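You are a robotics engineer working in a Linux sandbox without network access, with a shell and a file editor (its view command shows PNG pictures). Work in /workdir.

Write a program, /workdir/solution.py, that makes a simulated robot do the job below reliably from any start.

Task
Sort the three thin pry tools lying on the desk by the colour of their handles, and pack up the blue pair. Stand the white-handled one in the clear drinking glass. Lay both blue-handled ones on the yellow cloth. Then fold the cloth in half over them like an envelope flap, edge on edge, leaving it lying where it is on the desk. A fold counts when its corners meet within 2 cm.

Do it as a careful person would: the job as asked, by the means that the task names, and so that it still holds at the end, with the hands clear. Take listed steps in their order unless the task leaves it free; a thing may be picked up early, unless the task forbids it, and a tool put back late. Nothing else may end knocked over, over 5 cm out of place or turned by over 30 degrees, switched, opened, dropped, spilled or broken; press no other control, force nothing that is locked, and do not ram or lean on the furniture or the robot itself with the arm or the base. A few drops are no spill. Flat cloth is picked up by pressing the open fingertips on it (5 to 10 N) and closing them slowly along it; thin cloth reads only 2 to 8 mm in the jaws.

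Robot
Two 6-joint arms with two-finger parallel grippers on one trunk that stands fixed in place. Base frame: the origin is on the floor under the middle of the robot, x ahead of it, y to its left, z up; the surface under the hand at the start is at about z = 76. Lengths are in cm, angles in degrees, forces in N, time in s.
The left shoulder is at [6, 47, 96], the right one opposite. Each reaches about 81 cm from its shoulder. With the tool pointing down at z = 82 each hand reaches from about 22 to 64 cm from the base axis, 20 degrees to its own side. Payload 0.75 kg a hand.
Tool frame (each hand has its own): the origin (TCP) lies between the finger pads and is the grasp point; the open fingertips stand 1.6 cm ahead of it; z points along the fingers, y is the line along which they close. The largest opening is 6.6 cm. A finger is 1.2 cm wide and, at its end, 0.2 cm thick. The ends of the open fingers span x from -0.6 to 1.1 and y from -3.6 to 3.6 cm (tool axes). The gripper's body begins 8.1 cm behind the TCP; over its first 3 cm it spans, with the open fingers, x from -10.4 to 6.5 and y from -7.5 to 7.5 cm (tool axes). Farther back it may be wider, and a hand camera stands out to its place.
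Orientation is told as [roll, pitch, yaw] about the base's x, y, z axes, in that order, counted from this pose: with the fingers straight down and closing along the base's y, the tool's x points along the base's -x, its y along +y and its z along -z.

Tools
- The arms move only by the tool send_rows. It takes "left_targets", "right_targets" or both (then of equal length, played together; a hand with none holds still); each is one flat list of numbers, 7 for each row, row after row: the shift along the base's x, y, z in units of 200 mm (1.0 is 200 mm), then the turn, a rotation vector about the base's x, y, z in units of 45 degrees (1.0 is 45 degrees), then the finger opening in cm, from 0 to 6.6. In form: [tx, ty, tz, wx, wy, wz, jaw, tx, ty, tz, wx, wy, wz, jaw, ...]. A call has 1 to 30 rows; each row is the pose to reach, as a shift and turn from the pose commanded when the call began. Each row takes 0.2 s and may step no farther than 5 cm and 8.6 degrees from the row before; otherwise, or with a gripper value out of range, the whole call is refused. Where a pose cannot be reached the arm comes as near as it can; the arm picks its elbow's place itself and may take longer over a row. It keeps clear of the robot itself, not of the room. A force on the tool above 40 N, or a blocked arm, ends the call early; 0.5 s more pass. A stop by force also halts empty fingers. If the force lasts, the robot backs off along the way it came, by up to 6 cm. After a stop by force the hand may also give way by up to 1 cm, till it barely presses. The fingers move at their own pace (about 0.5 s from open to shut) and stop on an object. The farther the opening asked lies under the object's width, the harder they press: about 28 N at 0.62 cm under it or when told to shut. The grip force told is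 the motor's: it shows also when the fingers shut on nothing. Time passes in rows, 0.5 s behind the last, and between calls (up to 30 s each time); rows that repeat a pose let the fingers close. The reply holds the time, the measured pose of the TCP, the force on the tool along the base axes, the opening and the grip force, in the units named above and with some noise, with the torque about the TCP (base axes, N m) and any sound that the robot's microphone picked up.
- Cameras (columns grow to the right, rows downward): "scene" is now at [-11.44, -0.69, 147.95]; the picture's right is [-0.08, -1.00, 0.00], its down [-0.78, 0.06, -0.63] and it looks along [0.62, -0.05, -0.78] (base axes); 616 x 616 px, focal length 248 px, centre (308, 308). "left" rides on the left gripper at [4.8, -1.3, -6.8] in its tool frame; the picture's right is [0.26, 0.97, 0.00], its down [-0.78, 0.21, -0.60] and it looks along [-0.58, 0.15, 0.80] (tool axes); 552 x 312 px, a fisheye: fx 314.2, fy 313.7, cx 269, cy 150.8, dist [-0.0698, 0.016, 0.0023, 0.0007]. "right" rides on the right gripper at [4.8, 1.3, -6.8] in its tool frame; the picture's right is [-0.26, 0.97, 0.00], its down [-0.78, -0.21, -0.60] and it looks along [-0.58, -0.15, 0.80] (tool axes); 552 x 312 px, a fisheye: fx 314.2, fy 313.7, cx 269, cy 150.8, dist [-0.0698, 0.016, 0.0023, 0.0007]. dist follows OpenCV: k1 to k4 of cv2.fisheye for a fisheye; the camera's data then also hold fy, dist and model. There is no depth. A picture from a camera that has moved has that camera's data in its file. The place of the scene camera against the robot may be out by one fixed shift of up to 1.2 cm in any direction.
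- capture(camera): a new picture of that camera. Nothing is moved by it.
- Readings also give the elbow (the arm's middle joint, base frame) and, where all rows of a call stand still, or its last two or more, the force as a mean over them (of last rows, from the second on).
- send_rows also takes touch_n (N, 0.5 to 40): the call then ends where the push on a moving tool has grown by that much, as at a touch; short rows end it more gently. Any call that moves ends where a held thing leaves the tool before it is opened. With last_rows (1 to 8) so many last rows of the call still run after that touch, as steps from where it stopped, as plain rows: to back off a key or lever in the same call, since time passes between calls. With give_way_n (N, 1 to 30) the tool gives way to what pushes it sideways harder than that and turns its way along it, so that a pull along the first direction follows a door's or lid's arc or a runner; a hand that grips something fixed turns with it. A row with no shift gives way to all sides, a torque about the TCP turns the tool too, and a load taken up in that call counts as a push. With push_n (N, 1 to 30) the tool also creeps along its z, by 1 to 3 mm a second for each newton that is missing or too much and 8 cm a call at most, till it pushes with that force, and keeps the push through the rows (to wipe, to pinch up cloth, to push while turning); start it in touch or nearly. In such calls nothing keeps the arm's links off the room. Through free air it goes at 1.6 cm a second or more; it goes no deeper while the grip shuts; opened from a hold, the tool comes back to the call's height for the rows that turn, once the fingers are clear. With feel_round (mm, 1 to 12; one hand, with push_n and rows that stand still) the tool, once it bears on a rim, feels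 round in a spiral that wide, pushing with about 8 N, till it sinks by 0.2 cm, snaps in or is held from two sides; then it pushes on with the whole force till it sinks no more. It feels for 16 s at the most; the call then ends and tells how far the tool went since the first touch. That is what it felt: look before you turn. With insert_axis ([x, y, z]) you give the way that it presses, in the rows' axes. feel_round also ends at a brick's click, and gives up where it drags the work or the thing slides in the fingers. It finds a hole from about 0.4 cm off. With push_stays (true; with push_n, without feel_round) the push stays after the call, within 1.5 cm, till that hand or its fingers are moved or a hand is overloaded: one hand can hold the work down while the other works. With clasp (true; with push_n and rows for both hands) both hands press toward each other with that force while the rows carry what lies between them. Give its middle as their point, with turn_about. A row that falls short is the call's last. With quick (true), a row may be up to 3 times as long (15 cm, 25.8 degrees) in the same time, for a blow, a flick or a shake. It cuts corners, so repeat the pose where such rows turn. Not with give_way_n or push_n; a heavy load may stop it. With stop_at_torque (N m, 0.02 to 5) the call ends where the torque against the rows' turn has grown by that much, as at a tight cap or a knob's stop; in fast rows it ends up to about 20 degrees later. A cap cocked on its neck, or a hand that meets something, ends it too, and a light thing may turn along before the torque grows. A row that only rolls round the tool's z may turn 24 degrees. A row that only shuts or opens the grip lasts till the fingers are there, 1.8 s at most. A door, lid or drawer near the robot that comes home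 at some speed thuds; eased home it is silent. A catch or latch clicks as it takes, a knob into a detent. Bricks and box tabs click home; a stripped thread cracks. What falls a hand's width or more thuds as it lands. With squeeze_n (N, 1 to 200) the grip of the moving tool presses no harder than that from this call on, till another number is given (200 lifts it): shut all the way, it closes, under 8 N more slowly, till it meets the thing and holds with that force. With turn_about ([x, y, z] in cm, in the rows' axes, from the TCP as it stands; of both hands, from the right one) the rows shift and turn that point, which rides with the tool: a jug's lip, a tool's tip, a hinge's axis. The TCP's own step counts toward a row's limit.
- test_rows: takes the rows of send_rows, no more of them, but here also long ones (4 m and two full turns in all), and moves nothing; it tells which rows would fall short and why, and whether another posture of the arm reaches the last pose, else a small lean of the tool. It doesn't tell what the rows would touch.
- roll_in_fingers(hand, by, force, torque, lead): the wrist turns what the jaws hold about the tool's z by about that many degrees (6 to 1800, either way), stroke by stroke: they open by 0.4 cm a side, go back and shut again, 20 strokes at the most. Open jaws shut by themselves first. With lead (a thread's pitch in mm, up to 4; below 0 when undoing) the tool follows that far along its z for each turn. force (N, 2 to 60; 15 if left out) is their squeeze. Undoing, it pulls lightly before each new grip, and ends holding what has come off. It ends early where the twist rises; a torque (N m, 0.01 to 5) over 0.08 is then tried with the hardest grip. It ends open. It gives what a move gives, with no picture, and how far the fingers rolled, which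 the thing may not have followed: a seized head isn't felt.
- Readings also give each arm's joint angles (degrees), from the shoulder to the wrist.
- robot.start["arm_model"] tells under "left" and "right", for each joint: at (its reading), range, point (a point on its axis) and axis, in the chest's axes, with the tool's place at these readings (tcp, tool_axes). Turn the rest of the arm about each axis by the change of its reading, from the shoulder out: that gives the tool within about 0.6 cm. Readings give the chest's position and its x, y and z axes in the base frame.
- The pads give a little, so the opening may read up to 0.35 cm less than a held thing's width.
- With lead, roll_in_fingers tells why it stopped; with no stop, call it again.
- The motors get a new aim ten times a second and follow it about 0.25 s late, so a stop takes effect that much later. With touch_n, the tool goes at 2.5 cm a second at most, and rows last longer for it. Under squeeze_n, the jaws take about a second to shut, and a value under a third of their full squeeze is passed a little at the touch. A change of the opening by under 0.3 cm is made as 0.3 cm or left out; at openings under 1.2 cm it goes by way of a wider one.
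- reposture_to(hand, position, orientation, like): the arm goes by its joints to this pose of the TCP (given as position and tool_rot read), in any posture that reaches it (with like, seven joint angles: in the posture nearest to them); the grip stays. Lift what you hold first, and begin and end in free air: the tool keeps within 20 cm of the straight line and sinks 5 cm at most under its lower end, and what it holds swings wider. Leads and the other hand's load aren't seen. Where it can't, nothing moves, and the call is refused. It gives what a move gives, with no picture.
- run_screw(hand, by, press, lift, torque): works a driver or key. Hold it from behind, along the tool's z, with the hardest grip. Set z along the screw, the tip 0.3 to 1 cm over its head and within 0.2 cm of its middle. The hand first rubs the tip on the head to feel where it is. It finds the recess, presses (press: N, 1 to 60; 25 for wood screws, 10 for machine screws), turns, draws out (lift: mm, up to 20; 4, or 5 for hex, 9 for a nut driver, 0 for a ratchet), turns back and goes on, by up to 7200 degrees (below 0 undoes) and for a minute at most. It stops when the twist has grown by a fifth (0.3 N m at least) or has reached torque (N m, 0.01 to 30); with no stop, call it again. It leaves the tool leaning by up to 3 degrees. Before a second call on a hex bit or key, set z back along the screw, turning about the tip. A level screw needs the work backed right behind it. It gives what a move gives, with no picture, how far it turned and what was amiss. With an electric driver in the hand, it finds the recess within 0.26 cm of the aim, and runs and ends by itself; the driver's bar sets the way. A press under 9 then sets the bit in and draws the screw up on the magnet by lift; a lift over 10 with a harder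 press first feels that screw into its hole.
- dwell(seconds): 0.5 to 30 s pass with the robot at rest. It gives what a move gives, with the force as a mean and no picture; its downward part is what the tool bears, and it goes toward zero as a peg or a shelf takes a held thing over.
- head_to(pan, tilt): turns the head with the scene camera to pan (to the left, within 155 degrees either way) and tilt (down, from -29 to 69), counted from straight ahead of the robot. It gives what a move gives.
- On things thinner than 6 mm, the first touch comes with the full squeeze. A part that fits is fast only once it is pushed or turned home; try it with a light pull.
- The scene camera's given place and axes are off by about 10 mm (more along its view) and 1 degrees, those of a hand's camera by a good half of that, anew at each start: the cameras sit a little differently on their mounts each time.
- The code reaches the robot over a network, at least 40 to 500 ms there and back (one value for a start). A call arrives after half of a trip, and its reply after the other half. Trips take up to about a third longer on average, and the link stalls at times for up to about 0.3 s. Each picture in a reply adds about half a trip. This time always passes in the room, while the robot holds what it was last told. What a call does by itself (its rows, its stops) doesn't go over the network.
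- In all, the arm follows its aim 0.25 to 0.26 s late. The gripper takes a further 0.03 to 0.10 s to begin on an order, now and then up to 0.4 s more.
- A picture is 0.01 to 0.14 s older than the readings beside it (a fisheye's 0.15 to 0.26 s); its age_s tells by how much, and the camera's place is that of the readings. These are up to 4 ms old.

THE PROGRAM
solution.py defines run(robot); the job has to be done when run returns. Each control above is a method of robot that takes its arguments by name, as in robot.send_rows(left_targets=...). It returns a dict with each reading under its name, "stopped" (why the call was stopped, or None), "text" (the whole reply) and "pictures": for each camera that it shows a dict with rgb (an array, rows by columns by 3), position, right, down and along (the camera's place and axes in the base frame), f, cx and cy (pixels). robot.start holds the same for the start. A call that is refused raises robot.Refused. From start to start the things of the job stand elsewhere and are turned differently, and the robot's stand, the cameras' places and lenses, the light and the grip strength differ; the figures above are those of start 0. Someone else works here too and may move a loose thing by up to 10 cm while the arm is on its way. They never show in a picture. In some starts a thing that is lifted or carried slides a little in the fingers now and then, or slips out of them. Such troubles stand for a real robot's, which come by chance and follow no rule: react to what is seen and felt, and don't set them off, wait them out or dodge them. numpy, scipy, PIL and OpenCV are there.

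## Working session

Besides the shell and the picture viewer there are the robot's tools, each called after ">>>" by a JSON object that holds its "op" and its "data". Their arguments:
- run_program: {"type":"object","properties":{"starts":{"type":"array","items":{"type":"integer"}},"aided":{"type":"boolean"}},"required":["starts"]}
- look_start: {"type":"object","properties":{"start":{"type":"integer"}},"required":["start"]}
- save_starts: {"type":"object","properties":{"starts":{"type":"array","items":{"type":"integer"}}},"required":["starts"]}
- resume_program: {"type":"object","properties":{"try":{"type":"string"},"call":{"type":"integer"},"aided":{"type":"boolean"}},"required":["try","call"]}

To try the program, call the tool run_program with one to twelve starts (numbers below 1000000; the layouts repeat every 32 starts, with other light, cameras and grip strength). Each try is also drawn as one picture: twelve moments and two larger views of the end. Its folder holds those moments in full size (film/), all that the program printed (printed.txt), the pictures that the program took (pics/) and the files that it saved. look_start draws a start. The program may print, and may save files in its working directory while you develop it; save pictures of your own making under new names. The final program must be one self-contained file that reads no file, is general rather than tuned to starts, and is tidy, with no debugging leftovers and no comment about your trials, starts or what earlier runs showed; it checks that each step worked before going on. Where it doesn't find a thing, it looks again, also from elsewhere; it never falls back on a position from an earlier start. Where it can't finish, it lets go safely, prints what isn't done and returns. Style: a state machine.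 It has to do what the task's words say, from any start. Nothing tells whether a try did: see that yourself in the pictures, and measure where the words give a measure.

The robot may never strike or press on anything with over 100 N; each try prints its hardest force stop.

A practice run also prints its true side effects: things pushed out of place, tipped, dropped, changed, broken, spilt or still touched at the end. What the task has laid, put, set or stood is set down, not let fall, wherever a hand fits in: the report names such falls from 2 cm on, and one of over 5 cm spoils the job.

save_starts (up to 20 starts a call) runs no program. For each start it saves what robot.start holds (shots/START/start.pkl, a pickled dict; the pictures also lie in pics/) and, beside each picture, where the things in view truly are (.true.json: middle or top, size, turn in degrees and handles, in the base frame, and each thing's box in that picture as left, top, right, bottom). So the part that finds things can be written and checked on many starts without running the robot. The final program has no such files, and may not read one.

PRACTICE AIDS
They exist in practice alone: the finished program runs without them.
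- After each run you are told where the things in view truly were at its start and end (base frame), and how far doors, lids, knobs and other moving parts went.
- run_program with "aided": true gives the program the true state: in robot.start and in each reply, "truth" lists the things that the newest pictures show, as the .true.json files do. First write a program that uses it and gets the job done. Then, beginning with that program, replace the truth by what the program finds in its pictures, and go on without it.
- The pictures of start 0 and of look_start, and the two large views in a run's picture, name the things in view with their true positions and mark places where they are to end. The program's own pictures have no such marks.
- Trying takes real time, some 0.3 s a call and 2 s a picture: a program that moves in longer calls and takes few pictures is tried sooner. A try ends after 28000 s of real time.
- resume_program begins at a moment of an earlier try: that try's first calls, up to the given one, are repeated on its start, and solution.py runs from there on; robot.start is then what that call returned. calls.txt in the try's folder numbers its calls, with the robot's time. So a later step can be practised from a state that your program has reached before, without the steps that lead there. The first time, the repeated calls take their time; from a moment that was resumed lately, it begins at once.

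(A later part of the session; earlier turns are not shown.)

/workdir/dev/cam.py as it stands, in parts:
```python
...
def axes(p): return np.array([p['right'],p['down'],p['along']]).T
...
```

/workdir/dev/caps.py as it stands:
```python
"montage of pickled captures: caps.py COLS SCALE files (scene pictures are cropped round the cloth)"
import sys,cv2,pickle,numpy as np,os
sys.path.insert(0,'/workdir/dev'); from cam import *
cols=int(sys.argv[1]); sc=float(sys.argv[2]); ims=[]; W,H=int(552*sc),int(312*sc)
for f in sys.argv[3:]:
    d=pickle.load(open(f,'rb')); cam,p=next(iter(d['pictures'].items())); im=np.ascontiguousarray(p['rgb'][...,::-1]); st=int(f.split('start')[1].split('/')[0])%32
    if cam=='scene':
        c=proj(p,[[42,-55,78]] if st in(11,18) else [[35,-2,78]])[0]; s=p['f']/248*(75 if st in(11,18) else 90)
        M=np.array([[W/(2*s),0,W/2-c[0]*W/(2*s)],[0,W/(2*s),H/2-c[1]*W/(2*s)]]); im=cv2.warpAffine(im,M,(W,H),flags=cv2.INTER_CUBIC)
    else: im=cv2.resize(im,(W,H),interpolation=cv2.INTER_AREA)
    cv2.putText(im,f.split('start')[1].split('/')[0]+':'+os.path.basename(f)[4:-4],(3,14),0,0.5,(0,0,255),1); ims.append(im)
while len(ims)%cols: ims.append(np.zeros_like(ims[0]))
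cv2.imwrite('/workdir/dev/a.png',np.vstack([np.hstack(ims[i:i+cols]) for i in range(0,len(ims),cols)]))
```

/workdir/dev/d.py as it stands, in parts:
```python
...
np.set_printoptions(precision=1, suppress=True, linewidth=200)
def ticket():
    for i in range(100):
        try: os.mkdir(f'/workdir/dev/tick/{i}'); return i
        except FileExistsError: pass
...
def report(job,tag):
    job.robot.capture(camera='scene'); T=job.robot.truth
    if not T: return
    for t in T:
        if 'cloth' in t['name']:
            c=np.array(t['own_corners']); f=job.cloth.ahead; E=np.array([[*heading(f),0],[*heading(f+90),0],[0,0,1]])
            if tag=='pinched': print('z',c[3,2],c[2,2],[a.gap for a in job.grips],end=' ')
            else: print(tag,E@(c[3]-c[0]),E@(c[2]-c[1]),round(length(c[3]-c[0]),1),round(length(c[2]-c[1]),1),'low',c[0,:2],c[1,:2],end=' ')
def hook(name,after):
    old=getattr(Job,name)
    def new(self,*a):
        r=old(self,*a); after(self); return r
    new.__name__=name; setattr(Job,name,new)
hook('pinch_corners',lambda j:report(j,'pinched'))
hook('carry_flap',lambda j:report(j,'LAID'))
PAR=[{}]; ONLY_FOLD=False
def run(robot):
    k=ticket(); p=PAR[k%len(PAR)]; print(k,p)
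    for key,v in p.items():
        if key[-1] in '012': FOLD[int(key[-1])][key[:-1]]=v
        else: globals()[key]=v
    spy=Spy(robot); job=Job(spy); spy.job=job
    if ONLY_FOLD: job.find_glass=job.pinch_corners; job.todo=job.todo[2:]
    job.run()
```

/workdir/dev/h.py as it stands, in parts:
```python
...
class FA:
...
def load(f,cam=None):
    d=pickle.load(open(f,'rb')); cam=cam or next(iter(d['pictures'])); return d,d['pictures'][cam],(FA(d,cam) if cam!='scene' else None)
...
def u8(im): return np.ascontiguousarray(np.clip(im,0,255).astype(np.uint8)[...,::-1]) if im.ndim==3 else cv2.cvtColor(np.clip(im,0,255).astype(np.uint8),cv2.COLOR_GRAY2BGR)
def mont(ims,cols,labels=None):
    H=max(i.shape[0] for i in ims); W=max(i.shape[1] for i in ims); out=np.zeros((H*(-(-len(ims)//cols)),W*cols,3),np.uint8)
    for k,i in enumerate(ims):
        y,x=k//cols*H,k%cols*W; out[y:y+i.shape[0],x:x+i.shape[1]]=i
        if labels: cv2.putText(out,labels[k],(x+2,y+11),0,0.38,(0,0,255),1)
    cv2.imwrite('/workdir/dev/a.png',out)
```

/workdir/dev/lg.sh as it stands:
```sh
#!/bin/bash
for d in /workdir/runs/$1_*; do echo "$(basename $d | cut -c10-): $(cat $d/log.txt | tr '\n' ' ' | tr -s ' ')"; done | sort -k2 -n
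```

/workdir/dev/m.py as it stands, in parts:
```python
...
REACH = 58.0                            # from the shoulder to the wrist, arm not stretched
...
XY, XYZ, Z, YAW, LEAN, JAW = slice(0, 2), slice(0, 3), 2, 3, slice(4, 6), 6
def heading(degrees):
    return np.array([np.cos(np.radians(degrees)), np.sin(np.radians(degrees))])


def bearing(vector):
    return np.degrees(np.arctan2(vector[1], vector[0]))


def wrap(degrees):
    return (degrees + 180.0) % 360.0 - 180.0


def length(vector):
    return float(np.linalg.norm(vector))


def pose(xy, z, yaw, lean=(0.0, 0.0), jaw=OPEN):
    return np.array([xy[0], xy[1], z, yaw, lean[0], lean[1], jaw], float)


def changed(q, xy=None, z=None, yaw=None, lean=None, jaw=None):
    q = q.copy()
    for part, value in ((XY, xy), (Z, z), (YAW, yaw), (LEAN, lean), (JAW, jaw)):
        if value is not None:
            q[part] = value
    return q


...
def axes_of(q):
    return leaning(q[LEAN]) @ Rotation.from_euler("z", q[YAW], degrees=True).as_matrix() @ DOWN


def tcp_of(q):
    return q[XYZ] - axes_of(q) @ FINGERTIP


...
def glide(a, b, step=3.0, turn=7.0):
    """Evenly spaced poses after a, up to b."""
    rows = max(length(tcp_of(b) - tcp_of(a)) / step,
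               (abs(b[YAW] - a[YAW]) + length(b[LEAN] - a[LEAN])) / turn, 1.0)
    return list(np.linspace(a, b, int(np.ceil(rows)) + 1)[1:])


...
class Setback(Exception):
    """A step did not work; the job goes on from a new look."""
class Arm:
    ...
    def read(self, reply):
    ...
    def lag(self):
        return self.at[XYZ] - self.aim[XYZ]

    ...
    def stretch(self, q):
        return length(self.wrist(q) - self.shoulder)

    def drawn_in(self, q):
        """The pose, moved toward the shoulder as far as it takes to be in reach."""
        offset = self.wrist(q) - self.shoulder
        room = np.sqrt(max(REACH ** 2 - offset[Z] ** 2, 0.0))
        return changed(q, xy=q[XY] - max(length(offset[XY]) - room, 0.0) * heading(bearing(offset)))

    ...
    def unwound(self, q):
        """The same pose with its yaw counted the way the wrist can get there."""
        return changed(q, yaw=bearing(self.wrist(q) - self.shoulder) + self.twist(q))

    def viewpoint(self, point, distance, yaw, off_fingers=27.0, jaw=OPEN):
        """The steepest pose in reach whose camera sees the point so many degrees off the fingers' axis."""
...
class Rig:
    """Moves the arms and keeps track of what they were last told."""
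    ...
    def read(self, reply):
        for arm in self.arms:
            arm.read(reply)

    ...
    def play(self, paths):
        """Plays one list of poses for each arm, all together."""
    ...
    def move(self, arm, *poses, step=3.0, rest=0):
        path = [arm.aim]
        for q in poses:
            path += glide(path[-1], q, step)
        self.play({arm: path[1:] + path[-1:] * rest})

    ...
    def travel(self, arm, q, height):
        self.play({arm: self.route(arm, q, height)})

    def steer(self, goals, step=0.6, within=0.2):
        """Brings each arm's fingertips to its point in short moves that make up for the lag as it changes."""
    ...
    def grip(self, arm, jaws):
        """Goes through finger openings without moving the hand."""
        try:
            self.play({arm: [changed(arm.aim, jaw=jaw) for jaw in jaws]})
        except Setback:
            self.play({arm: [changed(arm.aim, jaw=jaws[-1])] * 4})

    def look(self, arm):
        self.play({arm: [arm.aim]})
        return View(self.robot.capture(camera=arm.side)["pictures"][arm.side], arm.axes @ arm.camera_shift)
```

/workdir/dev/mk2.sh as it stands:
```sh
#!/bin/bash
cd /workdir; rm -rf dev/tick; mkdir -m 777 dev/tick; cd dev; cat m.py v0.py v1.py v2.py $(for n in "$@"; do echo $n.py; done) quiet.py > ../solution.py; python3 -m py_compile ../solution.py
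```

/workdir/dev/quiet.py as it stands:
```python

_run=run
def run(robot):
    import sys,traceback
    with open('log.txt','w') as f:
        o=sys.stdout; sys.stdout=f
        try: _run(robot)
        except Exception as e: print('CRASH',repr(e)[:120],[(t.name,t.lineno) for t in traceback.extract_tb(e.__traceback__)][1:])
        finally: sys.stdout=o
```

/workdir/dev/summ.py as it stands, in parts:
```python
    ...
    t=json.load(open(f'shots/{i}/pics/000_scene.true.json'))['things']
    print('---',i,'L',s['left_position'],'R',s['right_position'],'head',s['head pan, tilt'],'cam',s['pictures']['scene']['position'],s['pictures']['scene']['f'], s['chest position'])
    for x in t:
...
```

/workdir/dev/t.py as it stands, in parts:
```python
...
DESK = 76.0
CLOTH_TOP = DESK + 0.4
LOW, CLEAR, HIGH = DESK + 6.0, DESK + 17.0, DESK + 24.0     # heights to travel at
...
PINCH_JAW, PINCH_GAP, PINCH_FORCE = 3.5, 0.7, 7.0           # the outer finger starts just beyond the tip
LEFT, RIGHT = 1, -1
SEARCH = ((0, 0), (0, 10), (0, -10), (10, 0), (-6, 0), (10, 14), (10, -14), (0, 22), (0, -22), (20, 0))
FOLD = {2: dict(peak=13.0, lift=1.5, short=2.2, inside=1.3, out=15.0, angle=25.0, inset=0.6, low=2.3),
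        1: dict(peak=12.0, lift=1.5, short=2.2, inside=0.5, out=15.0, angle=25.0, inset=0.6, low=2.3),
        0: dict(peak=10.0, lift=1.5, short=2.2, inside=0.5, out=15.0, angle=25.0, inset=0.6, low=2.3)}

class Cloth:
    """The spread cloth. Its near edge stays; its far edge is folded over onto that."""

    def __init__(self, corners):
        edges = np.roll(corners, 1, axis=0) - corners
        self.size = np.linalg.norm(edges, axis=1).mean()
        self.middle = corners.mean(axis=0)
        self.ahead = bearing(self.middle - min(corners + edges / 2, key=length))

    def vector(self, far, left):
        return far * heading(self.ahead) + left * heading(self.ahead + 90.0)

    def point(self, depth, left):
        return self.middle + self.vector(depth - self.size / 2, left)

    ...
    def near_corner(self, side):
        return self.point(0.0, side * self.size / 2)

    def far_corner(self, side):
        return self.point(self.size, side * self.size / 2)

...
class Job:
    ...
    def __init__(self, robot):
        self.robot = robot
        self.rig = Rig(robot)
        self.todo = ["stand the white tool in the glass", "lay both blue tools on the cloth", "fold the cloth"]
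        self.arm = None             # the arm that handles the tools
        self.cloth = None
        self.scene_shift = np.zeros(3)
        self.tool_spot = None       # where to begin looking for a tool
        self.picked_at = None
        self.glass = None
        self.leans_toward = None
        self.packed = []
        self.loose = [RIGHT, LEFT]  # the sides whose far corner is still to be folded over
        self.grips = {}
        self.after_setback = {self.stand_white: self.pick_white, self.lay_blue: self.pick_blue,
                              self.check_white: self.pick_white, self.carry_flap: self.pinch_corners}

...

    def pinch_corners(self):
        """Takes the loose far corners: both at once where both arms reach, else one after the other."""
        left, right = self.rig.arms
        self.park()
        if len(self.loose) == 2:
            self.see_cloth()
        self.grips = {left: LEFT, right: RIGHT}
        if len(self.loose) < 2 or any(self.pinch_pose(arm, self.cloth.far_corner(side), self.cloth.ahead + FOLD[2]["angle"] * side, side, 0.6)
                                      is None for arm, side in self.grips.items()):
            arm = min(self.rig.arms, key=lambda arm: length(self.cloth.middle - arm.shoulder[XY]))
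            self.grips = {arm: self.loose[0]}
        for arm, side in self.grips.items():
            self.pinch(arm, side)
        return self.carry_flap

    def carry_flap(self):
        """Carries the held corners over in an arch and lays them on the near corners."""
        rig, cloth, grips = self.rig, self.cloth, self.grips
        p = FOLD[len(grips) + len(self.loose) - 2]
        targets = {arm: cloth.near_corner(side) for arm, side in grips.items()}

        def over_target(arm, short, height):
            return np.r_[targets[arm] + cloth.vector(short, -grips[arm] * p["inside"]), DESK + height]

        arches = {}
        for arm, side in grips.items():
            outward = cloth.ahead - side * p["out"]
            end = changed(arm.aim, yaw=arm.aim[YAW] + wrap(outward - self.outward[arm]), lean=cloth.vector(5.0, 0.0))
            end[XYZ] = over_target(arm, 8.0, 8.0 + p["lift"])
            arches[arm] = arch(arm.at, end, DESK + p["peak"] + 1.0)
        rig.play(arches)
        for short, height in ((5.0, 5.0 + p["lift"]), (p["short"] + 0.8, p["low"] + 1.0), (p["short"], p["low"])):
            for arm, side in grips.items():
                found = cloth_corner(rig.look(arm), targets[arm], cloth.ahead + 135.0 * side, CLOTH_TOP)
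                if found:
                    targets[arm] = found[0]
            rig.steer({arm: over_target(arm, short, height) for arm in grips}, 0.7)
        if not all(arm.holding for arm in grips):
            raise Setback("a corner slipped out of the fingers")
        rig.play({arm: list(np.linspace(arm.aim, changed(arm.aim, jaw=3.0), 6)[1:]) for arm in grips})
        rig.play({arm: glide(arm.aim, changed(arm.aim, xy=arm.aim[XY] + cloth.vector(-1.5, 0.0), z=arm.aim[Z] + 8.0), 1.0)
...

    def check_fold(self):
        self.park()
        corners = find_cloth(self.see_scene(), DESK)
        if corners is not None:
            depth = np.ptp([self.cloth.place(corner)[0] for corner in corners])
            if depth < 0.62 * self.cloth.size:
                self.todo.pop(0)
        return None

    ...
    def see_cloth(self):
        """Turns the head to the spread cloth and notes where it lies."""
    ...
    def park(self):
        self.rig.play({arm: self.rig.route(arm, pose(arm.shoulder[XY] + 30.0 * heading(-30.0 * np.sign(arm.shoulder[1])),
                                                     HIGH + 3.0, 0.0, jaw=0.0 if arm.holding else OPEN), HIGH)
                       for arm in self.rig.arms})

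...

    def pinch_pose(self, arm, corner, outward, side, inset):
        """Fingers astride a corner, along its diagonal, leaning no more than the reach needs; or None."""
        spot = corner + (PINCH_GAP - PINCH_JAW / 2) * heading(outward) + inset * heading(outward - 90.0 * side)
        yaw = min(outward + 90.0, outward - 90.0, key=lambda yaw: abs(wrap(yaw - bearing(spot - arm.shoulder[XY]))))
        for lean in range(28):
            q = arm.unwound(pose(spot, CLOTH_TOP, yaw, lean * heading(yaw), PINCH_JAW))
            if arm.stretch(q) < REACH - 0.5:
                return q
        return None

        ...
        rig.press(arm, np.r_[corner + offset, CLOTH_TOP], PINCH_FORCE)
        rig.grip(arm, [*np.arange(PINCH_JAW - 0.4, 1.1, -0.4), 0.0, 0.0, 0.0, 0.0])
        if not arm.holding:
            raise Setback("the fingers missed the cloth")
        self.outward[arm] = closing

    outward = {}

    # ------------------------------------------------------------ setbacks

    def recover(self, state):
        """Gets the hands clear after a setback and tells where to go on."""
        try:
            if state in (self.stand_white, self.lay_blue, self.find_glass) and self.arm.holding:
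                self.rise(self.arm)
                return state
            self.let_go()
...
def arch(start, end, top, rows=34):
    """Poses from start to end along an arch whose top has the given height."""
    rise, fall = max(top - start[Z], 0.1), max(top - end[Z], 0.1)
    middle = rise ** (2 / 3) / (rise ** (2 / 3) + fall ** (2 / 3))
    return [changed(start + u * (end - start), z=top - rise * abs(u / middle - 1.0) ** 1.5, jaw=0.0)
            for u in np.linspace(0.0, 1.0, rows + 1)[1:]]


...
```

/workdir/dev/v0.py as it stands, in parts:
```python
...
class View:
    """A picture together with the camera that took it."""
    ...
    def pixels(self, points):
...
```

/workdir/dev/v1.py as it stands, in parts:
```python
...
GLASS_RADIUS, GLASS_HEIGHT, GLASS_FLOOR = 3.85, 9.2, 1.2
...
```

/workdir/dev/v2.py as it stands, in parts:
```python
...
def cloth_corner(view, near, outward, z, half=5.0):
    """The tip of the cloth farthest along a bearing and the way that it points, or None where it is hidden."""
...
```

View /workdir/runs/026_start13/film.png

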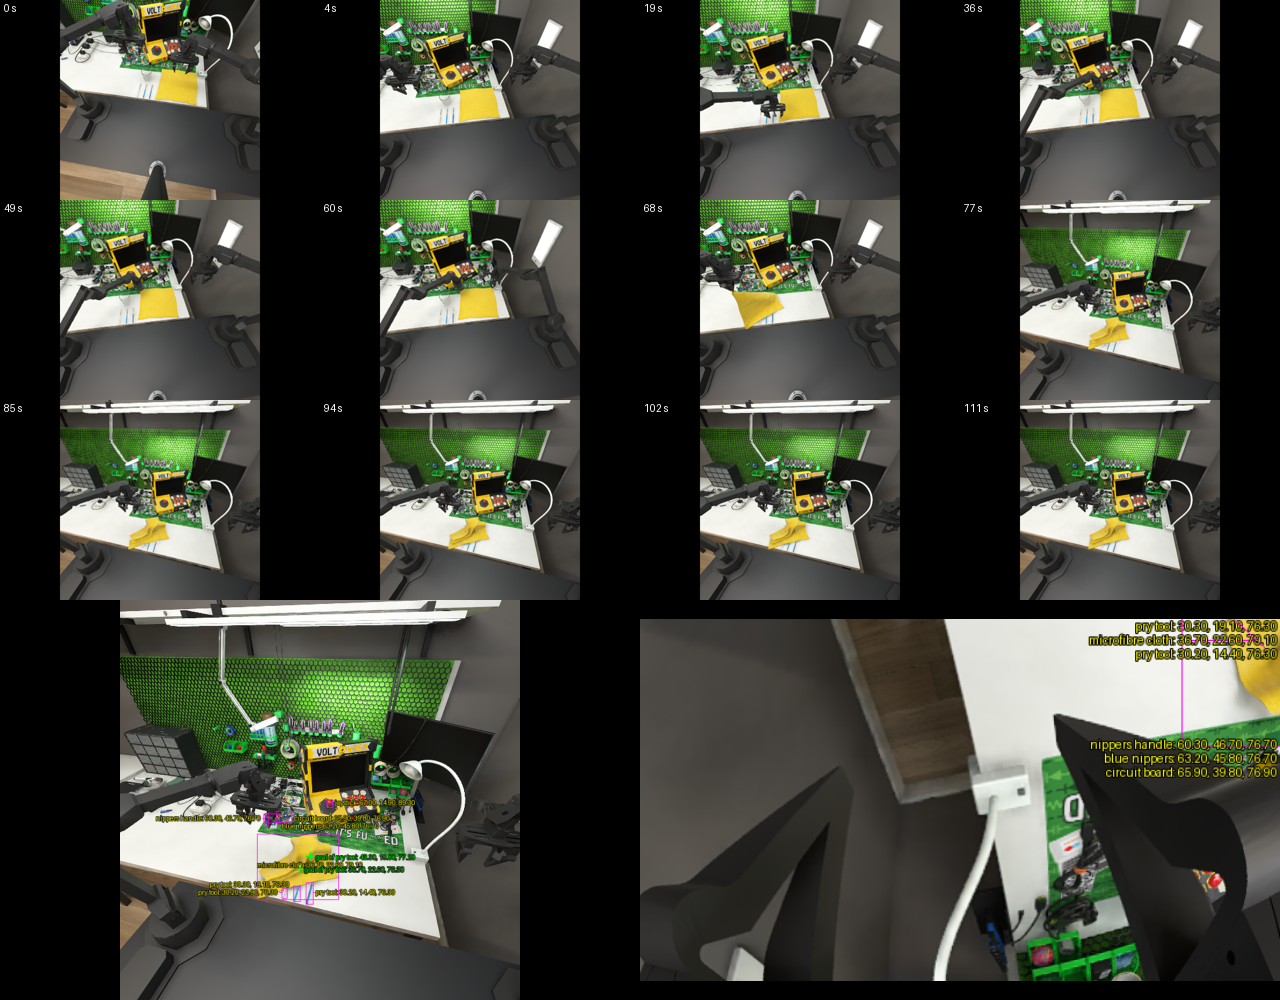

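```bash
cd /workdir; bash dev/lg.sh 024 | cut -c1-330; python3 dev/caps.py 3 0.7 runs/026_start{1,2,6}/cap_*pinch_right.pkl runs/026_start{1,2,6}/cap_*carryflap_right.pkl
```

```text
6: 0 {} off [ 0.2 -0.1] [0.5 0.2] gap 0.39 0.23 z 77.2 77.1 held [ 2.1 -2. 2.7] [2.5 1.6 2.6] END [ 1.3 -1. 0.7] [1. 0.3 0.8] 1.8 1.3 low [24.8 10.1] [ 24.5 -22.3] 
2: 1 {'sweep': 3.5} off [ 0.1 -0. ] [0.2 0. ] gap 0.27 0.27 z 77.0 76.8 held [ 2. -1.7 2.4] [2.3 1.6 2.4] END [ 1.5 -0.5 0.8] [0.9 0.2 0.9] 1.8 1.3 low [24.7 9.9] [ 24.4 -22.4] 
1: 2 {'inset': -0.9} off [ 0.1 -0.1] [0.3 0.1] gap 0.26 0.4 z 77.1 76.8 held [ 2.3 -1.8 2.6] [1.9 1.9 2.2] END [2. 0. 1.1] [0.7 0.7 0.9] 2.3 1.3 low [24.5 10. ] [ 24.9 -22.3] 
0: 3 {'jaw': 4.5, 'inset': -0.9, 'sweep': 3.5} off [ 0. -0.2] [0.5 0.2] gap 0.33 0.44 z 76.9 76.8 held [ 1.9 -1.8 2.9] [2.4 2. 2.4] CRASH Setback('left hand out of reach, approached as far as the arm can') [('run', 580), ('steer', 211), ('play', 168)] 
3: 4 {'out': 15, 'ox': 2.3, 'oy': 1.2} NOCORNER right 77.8 off [ 0.3 -0. ] [0.1 0.3] gap 0.23 0.6 z 77.3 77.4 held [ 2.7 -0.4 2.8] [2.2 0.7 2.7] END [ 0.5 -1.8 0.6] [ 0.5 -0.5 0.5] 2.0 0.9 low [23.8 9.9] [ 24.2 -22.4] 
13: 5 {'out': 15, 'ox': 2.3, 'oy': 1.2, 'sweep': 3.5, 'sy': 0.4} off [ 0.1 -0.1] [0.6 0.3] gap 0.22 0.6 z 77.2 77.2 held [ 2.7 -0.6 2.8] [2. 0.4 2.6] END [ 0.4 -0.7 0.6] [ 0.2 -0.4 0.7] 1.0 0.8 low [23.5 9.7] [ 24.9 -22.6] 
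7: 6 {'jaw': 4.5, 'inset': -1.3, 'ox': 1.3, 'oy': 1.3} off [ 0.2 -0. ] [ 0.1 -0. ] gap 0.43 0.34 z 77.7 76.8 NOLOW left 1 held [ 2.8 -0.4 3.2] [1.2 1.4 2.2] END [1.7 1. 0.6] [-1.2 1.3 1.1] 2.1 2.1 low [22.9 10. ] [ 25.7 -22.2] 
4: 7 {'out': 75, 'ox': 1.3, 'oy': 2.3} off [ 0.3 -0.1] [0.4 0.4] gap 0.27 0.53 z 77.0 77.0 NOLOW right 0 NOLOW left 0 NOLOW right 1 NOLOW left 1 held [ 3. -1.8 2.7] [2.9 2.1 2.7] END [ 2.2 -0.1 0.9] [0.7 0.5 1.1] 2.4 1.4 low [24.6 9.9] [ 24.6 -22.4] 
```

View /workdir/dev/a.png

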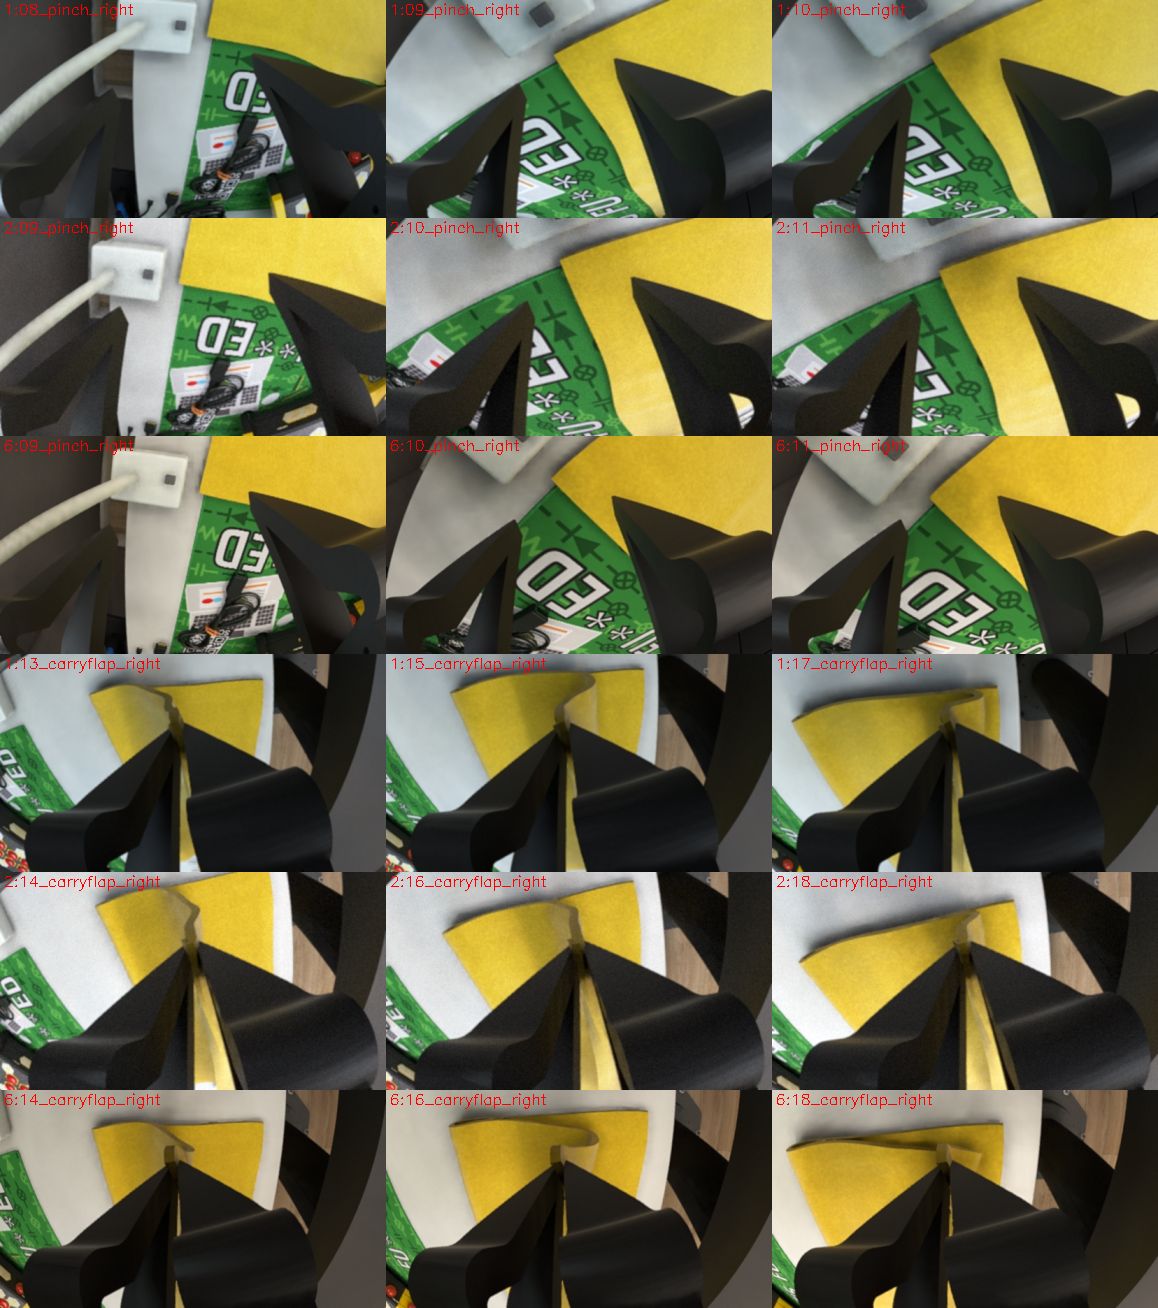

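```bash
cd /workdir; python3 - <<'E'
import json,glob,numpy as np
R=[]
for s in range(32):
    g=c=None
    for f in glob.glob(f'shots/{s}/pics/*.true.json'):
        J=json.load(open(f)); J=J if isinstance(J,list) else J.get('things',J)
        for t in J:
            if t['name']=='rinsing glass': g=t.get('centre') or t.get('middle')
            if 'cloth' in t['name']: c=t['own_corners']
    if g and c:
        d=np.array(g[:2])-c[3][:2]; R.append((round(float(np.hypot(*d)),1),s,g[:2],int(np.degrees(np.arctan2(d[1],d[0])))))
    else: print(s,'?')
print(sorted(R))
import pickle
d=pickle.load(open('shots/0/start.pkl','rb')); print(d['arm_model']['left'])
E
grep -h -o "rinsing glass middle \[[^]]*\]" runs/024_start0/*.txt runs/025_start21/*.txt | head; ls runs/025_start21/film
```

```text
[(9.5, 21, [49.1, 15.3], 136), (10.5, 11, [64.8, -51.4], 102), (12.1, 18, [64.9, -49.8], 100), (12.8, 20, [46.4, 17.3], 138), (12.9, 0, [47.5, 18.4], 131), (14.1, 10, [45.4, 18.0], 138), (14.1, 15, [43.5, 15.4], 152), (14.1, 24, [45.1, 17.7], 140), (14.2, 26, [43.9, 16.2], 148), (16.0, 23, [47.7, 22.4], 121), (16.6, 4, [47.6, 23.1], 120), (16.6, 28, [48.1, 23.3], 118), (16.8, 13, [43.3, 19.8], 139), (17.5, 8, [45.3, 22.7], 127), (17.8, 31, [48.3, 24.7], 115), (18.0, 9, [48.1, 24.9], 115), (18.6, 2, [45.8, 24.4], 123), (18.6, 19, [46.0, 24.5], 122), (18.6, 22, [44.7, 23.5], 127), (18.8, 6, [48.2, 25.9], 114), (18.9, 29, [44.7, 23.9], 126), (19.2, 7, [46.4, 25.4], 120), (19.5, 25, [45.1, 19.9], 123), (19.6, 30, [46.3, 25.8], 119), (19.7, 12, [42.8, 23.3], 132), (20.4, 1, [46.5, 26.8], 117), (20.4, 14, [48.7, 27.8], 110), (21.4, 17, [46.7, 28.1], 115), (21.7, 5, [45.7, 27.8], 118), (21.8, 27, [45.4, 27.8], 119), (22.0, 3, [42.7, 26.3], 127), (22.0, 16, [45.5, 28.1], 118)]
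{'at': [34.6, 3.56, 0.0, 80.27, -0.02, 96.81, 34.53], 'range': [[-175.0, 175.0], [-104.0, 70.0], [0.0, 0.0], [2.0, 178.0], [-175.0, 175.0], [-105.0, 126.0], [-175.0, 175.0]], 'point': [[6.0, 47.0, -4.8], [6.0, 47.0, 0.0], [6.0, 47.0, 0.0], [12.43, 42.57, 29.57], [28.79, 31.27, 31.72], [36.98, 25.63, 32.79], [36.88, 25.7, 22.32]], 'axis': [[0.0, 0.0, -1.0], [0.5679, 0.8231, 0.0], [0.0, 0.0, 0.0], [0.5679, 0.8231, 0.0], [-0.8183, 0.5646, -0.1074], [0.5679, 0.8231, 0.0004], [0.009, -0.0067, 0.9999]], 'slides': [False, False, False, False, False, False, False], 'tcp': [36.81, 25.76, 12.82], 'tool_axes': [[-1.0, 0.0004, 0.0082], [0.0005, 1.0, 0.0067], [-0.0082, 0.0067, -0.9999]]}
00_0s.png
01_21s.png
02_45s.png
03_68s.png
04_92s.png
05_117s.png
06_147s.png
07_184s.png
08_229s.png
09_274s.png
10_337s.png
11_379s.png
```

```bash
cd /workdir; python3 - <<'E'
import cv2,numpy as np,pickle,glob,sys
sys.path.insert(0,'dev')
exec(open('/workdir/dev/h.py').read())
ims=[]
for s in (0,3,5,8,12,18):
    d=pickle.load(open(f'shots/{s}/start.pkl','rb')); v=View(d['pictures']['scene'])
    for side in ('right',) if s%2==0 else ('left',):
        a=FA(d,side); c=v.pixels(a.tcp+a.axes@[0,0,-8]); k=5
        M=np.array([[k,0,200-k*c[0]],[0,k,200-k*c[1]]]); im=cv2.warpAffine(np.clip(255*(v.rgb/255)**0.5,0,255),M,(400,400),flags=cv2.INTER_CUBIC); im=u8(im)
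        for p,col in (((0,0,1.6),(0,0,255)),((-10.4,0,-8.1),(255,0,0)),((-10.4,0,-11.1),(255,0,0)),((6.5,0,-8.1),(0,255,0)),((0,7.5,-8.1),(0,255,255)),((0,-7.5,-8.1),(0,255,255))):
            q=(v.pixels(a.tcp+a.axes@p)-c)*k+200; cv2.circle(im,(int(q[0]),int(q[1])),3,col,-1)
        ims.append(im)
mont(ims,3)
E
```

```text
(no output)
```

View /workdir/dev/a.png

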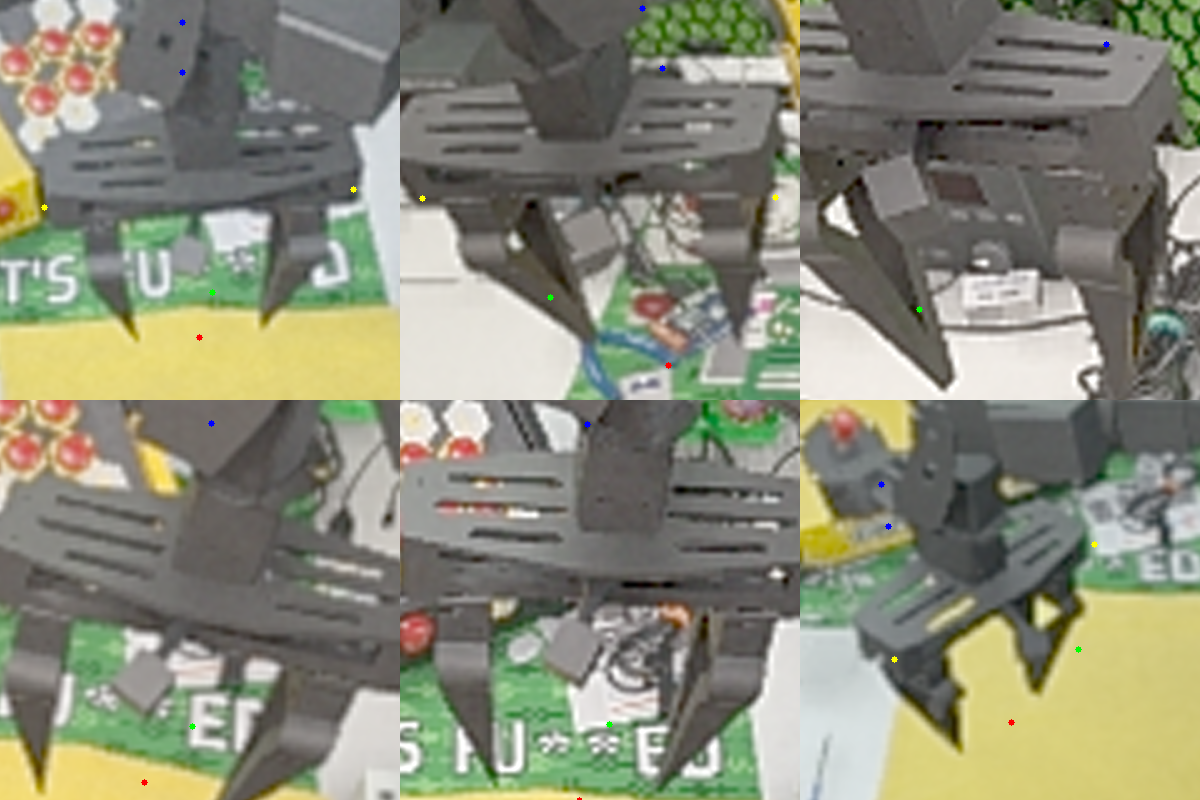

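```bash
cd /workdir; python3 - <<'E'
s=open('dev/t.py').read()
a=s.index('FOLD = {'); b=s.index('\n\nclass Cloth')
s=s[:a]+'''FOLD = {2: dict(peak=12.0, lift=1.5, short=1.6, inside=1.0, out=15.0, low=2.3),
        1: dict(peak=11.0, lift=1.5, short=1.2, inside=0.5, out=15.0, low=2.3),
        0: dict(peak=10.0, lift=1.5, short=1.6, inside=0.5, out=15.0, low=2.3)}
'''+s[b:]
a=s.index('    def pinch_corners'); b=s.index('    def check_fold')
s=s[:a]+'''    def pinch_corners(self):
        """Takes the loose far corners: both at once where both arms reach, else one after the other."""
        left, right = self.rig.arms
        self.park()
        if len(self.loose) == 2:
            self.see_cloth()
        cloth = self.cloth
        self.grips = {left: LEFT, right: RIGHT}
        if len(self.loose) < 2 or any(self.pinch_pose(arm, cloth.far_corner(side), cloth.ahead + 45.0 * side) is None
                                      for arm, side in self.grips.items()):
            arm = min(self.rig.arms, key=lambda arm: length(cloth.middle - arm.shoulder[XY]))
            self.grips = {arm: self.loose[0]}
        for arm, side in self.grips.items():
            self.pinch(arm, side)
        return self.carry_flap

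    def carry_flap(self):
        """Carries the held corners over in an arch, turning the hands so that the cloth hangs untwisted."""
        cloth = self.cloth
        p = FOLD[len(self.grips) + len(self.loose) - 2]
        arches = {}
        for arm, side in self.grips.items():
            end = pose(cloth.point(8.0, side * (cloth.size / 2 - p["inside"])), DESK + 8.0 + p["lift"],
                       self.yaw_ahead[arm] - side * p["out"], cloth.vector(5.0, 0.0))
            top = min(DESK + p["peak"] + 1.0, end[Z] + length(end[XY] - arm.at[XY]) / 2)
            arches[arm] = arch(arm.at, end, top)
        self.rig.play(arches)
        return self.land_flap

    def land_flap(self):
        """Draws the held corners down to the near corners, watching where those lie."""
        rig, cloth, grips = self.rig, self.cloth, self.grips
        p = FOLD[len(grips) + len(self.loose) - 2]
        targets = {arm: cloth.near_corner(side) for arm, side in grips.items()}
        for short, height in ((5.0, 5.0 + p["lift"]), (p["short"] + 0.8, p["low"] + 1.0), (p["short"], p["low"])):
            for arm, side in grips.items():
                found = cloth_corner(rig.look(arm), targets[arm], cloth.ahead + 135.0 * side, CLOTH_TOP)
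                if found:
                    targets[arm] = found[0]
            rig.steer({arm: np.r_[targets[arm] + cloth.vector(short, -side * p["inside"]), DESK + height]
                       for arm, side in grips.items()}, 0.7)
        if not all(arm.holding for arm in grips):
            raise Setback("a corner slipped out of the fingers")
        return self.release_flap

    def release_flap(self):
        rig, cloth, grips = self.rig, self.cloth, self.grips
        rig.play({arm: list(np.linspace(arm.aim, changed(arm.aim, jaw=3.0), 6)[1:]) for arm in grips})
        rig.play({arm: glide(arm.aim, changed(arm.aim, xy=arm.aim[XY] + cloth.vector(-1.0, 0.0), z=arm.aim[Z] + 8.0), 1.0)
                  for arm in grips})
        self.loose = [side for side in self.loose if side not in grips.values()]
        self.grips = {}
        return self.pinch_corners if self.loose else self.check_fold

'''+s[b:]
a=s.index('    def pinch_pose'); b=s.index('    # ------------------------------------------------------------ setbacks')
s=s[:a]+'''    def pinch_pose(self, arm, corner, diagonal):
        """Fingers astride a corner, about along its diagonal, in reach and clear of the glass; or None."""
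        for turn in (0.0, 6.0, -6.0, 12.0, -12.0, 18.0, -18.0, 24.0, -24.0):
            outward = diagonal + turn
            yaw = min(outward + 90.0, outward - 90.0, key=lambda yaw: abs(wrap(yaw - bearing(corner - arm.shoulder[XY]))))
            spot = corner + (PINCH_GAP - PINCH_JAW / 2) * heading(outward) + PAD_OFFSET * heading(yaw)
            poses = (pose(spot, CLOTH_TOP, yaw, lean * heading(yaw), PINCH_JAW) for lean in range(28))
            q = next((q for q in poses if arm.stretch(q) < REACH - 0.5), None)
            if q is not None and length((tcp_of(q) + axes_of(q) @ arm.eye)[XY] - self.glass) > GLASS_RADIUS + 2.4:
                return arm.unwound(q)
        return None

    def pinch(self, arm, side):
        """Slides a far corner against the outer finger, so that its tip rises into the jaws."""
        rig, cloth = self.rig, self.cloth
        corner, diagonal, half = cloth.far_corner(side), cloth.ahead + 45.0 * side, 7.0
        if len(self.loose) == 1:
            landed = cloth.near_corner(-side)
            corner = landed + cloth.size * heading(bearing(corner - landed) - 8.0 * side)
            diagonal, half = cloth.ahead, 11.0
        yaw = bearing(corner - arm.shoulder[XY])
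        for distance in (21.0, 28.0):
            rig.travel(arm, arm.viewpoint(np.r_[corner, CLOTH_TOP], distance, yaw, 24.0), CLEAR)
            found = cloth_corner(rig.look(arm), corner, diagonal, CLOTH_TOP, half)
            if found:
                break
        else:
            raise Setback("a far corner of the cloth is not to be seen")
        corner = found[0]
        if len(self.loose) == 1:
            diagonal = found[1]
        q = self.pinch_pose(arm, corner, diagonal)
        if q is None:
            raise Setback("a far corner of the cloth is out of reach")
        offset = q[XY] - corner
        rig.move(arm, changed(q, z=arm.aim[Z], jaw=2.6), changed(q, z=LOW + 1.0, jaw=2.6), step=2.0)
        for height in (3.4, 1.6):
            rig.steer({arm: np.r_[corner + offset, CLOTH_TOP + height]}, 1.0, 0.25)
            found = cloth_corner(rig.look(arm), corner, diagonal, CLOTH_TOP, 3.5)
            if found:
                corner = found[0]
            rig.steer({arm: np.r_[corner + offset, CLOTH_TOP + height]}, 0.6)
        rig.grip(arm, [PINCH_JAW])
        rig.press(arm, np.r_[corner + offset, CLOTH_TOP], PINCH_FORCE)
        rig.grip(arm, [*np.arange(PINCH_JAW - 0.4, 1.1, -0.4), 0.0, 0.0, 0.0, 0.0])
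        if not arm.holding:
            raise Setback("the fingers missed the cloth")
        outward = q[YAW] + 90.0 * np.sign(wrap(diagonal - q[YAW]))
        self.yaw_ahead[arm] = q[YAW] + wrap(cloth.ahead - outward)

'''+s[b:]
s=s.replace("        self.grips = {}\n        self.after_setback","        self.grips = {}             # for each arm that holds a corner, its side\n        self.yaw_ahead = {}         # the yaw at which that arm's outer finger is on the far side\n        self.after_setback")
s=s.replace("self.carry_flap: self.pinch_corners}","self.carry_flap: self.pinch_corners,\n                              self.land_flap: self.pinch_corners}")
s=s.replace("LEFT, RIGHT = 1, -1","PAD_OFFSET = 0.25                                           # of the finger pads from the TCP\nLEFT, RIGHT = 1, -1")
s=s.replace("changed(q, z=arm.aim[Z], jaw=2.6), changed(q, z=LOW + 1.0, jaw=2.6)","arm.drawn_in(changed(q, z=arm.aim[Z], jaw=2.6)), arm.drawn_in(changed(q, z=LOW + 1.0, jaw=2.6))")
open('dev/t.py','w').write(s)
s=open('dev/d.py').read()
s=s.replace("hook('carry_flap',lambda j:report(j,'LAID'))","""hook('land_flap',lambda j:report(j,'held'))
hook('release_flap',lambda j:report(j,'LAID'))
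_press=Rig.press
def press(self,arm,spot,force):
    L=[]; sh=self.shift
    def shift(a,by,**k): sh(a,by,**k); L.append(np.r_[a.at[XYZ]-spot,a.lag[Z],a.force])
    self.shift=shift
    try: _press(self,arm,spot,force)
    finally:
        del self.shift; open('press.txt','a').write(f'{arm.side} {spot} yaw {arm.aim[YAW]:.0f} lean {length(arm.aim[LEAN]):.0f}\\n'+np.array2string(np.array(L),precision=2)+'\\n')
Rig.press=press""")
s=s.replace("job.find_glass=job.pinch_corners","job.pick_white=job.pinch_corners")
s=s.replace("[a.gap for a in job.grips],end=' ')","[(a.gap,int(a.aim[YAW])) for a in job.grips],c[0,:2],c[1,:2],end=' ')")
s=s.replace("else: print(tag,E@","elif tag=='held': print(tag,E@(c[3]-c[0]),E@(c[2]-c[1]),end=' ')\n            else: print(tag,E@")
s=s.replace("k=ticket(); p=PAR[k%len(PAR)]; print(k,p)","one=robot.start['head pan, tilt'][0]<-25 or robot.start['right_position'][1]<-30; k=ticket('one' if one else 'two'); P=PAR1 if one else PAR; p=P[k%len(P)]; print(k,' '.join(f'{a}={b}' for a,b in p.items()))")
s=s.replace("def ticket():","def ticket(kind):").replace("tick/{i}","tick/{kind}{i}").replace("PAR=[{}];","PAR=[{}]; PAR1=[{}];")
open('dev/d.py','w').write(s)
import pickle
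for k in (0,11,18,21,25):
    d=pickle.load(open(f'shots/{k}/start.pkl','rb')); print(k,d['head pan, tilt'],d['right_position'])
E
cat > dev/p.py <<'E'
ONLY_FOLD=True
PAR=[dict(out2=15,inside2=1.0,short2=1.6),
     dict(out2=45,inside2=1.5,short2=0.9),
     dict(out2=30,inside2=1.3,short2=1.2)]
PAR1=[{},dict(short1=0.2,inside1=-0.3,short0=1.0,inside0=-0.3)]
E
cat > dev/lg.sh <<'E'
#!/bin/bash
for d in /workdir/runs/$1_*; do echo "$(basename $d | cut -c10-): $(cat $d/log.txt | cut -c1-600 | sed 's/ (the readings are.*//; s/; the commanded pose.*//; s/, approached as far.*//; s/the force on the tool passed its limit//' | tr '\n' ' ' | tr -s ' ' | sed 's/\[ /[/g; s/ \]/]/g')"; done | sort -k2 -n
E
bash dev/mk2.sh t d p
```

```text
0 [-4.3, 51.2] [34.97, -5.71, 100.29]
11 [-47.7, 30.5] [35.64, -41.34, 108.82]
18 [-45.2, 44.6] [30.42, -41.4, 98.69]
21 [-2.3, 49.7] [34.28, -8.81, 99.21]
25 [-9.6, 55.1] [34.26, -8.94, 102.71]
```

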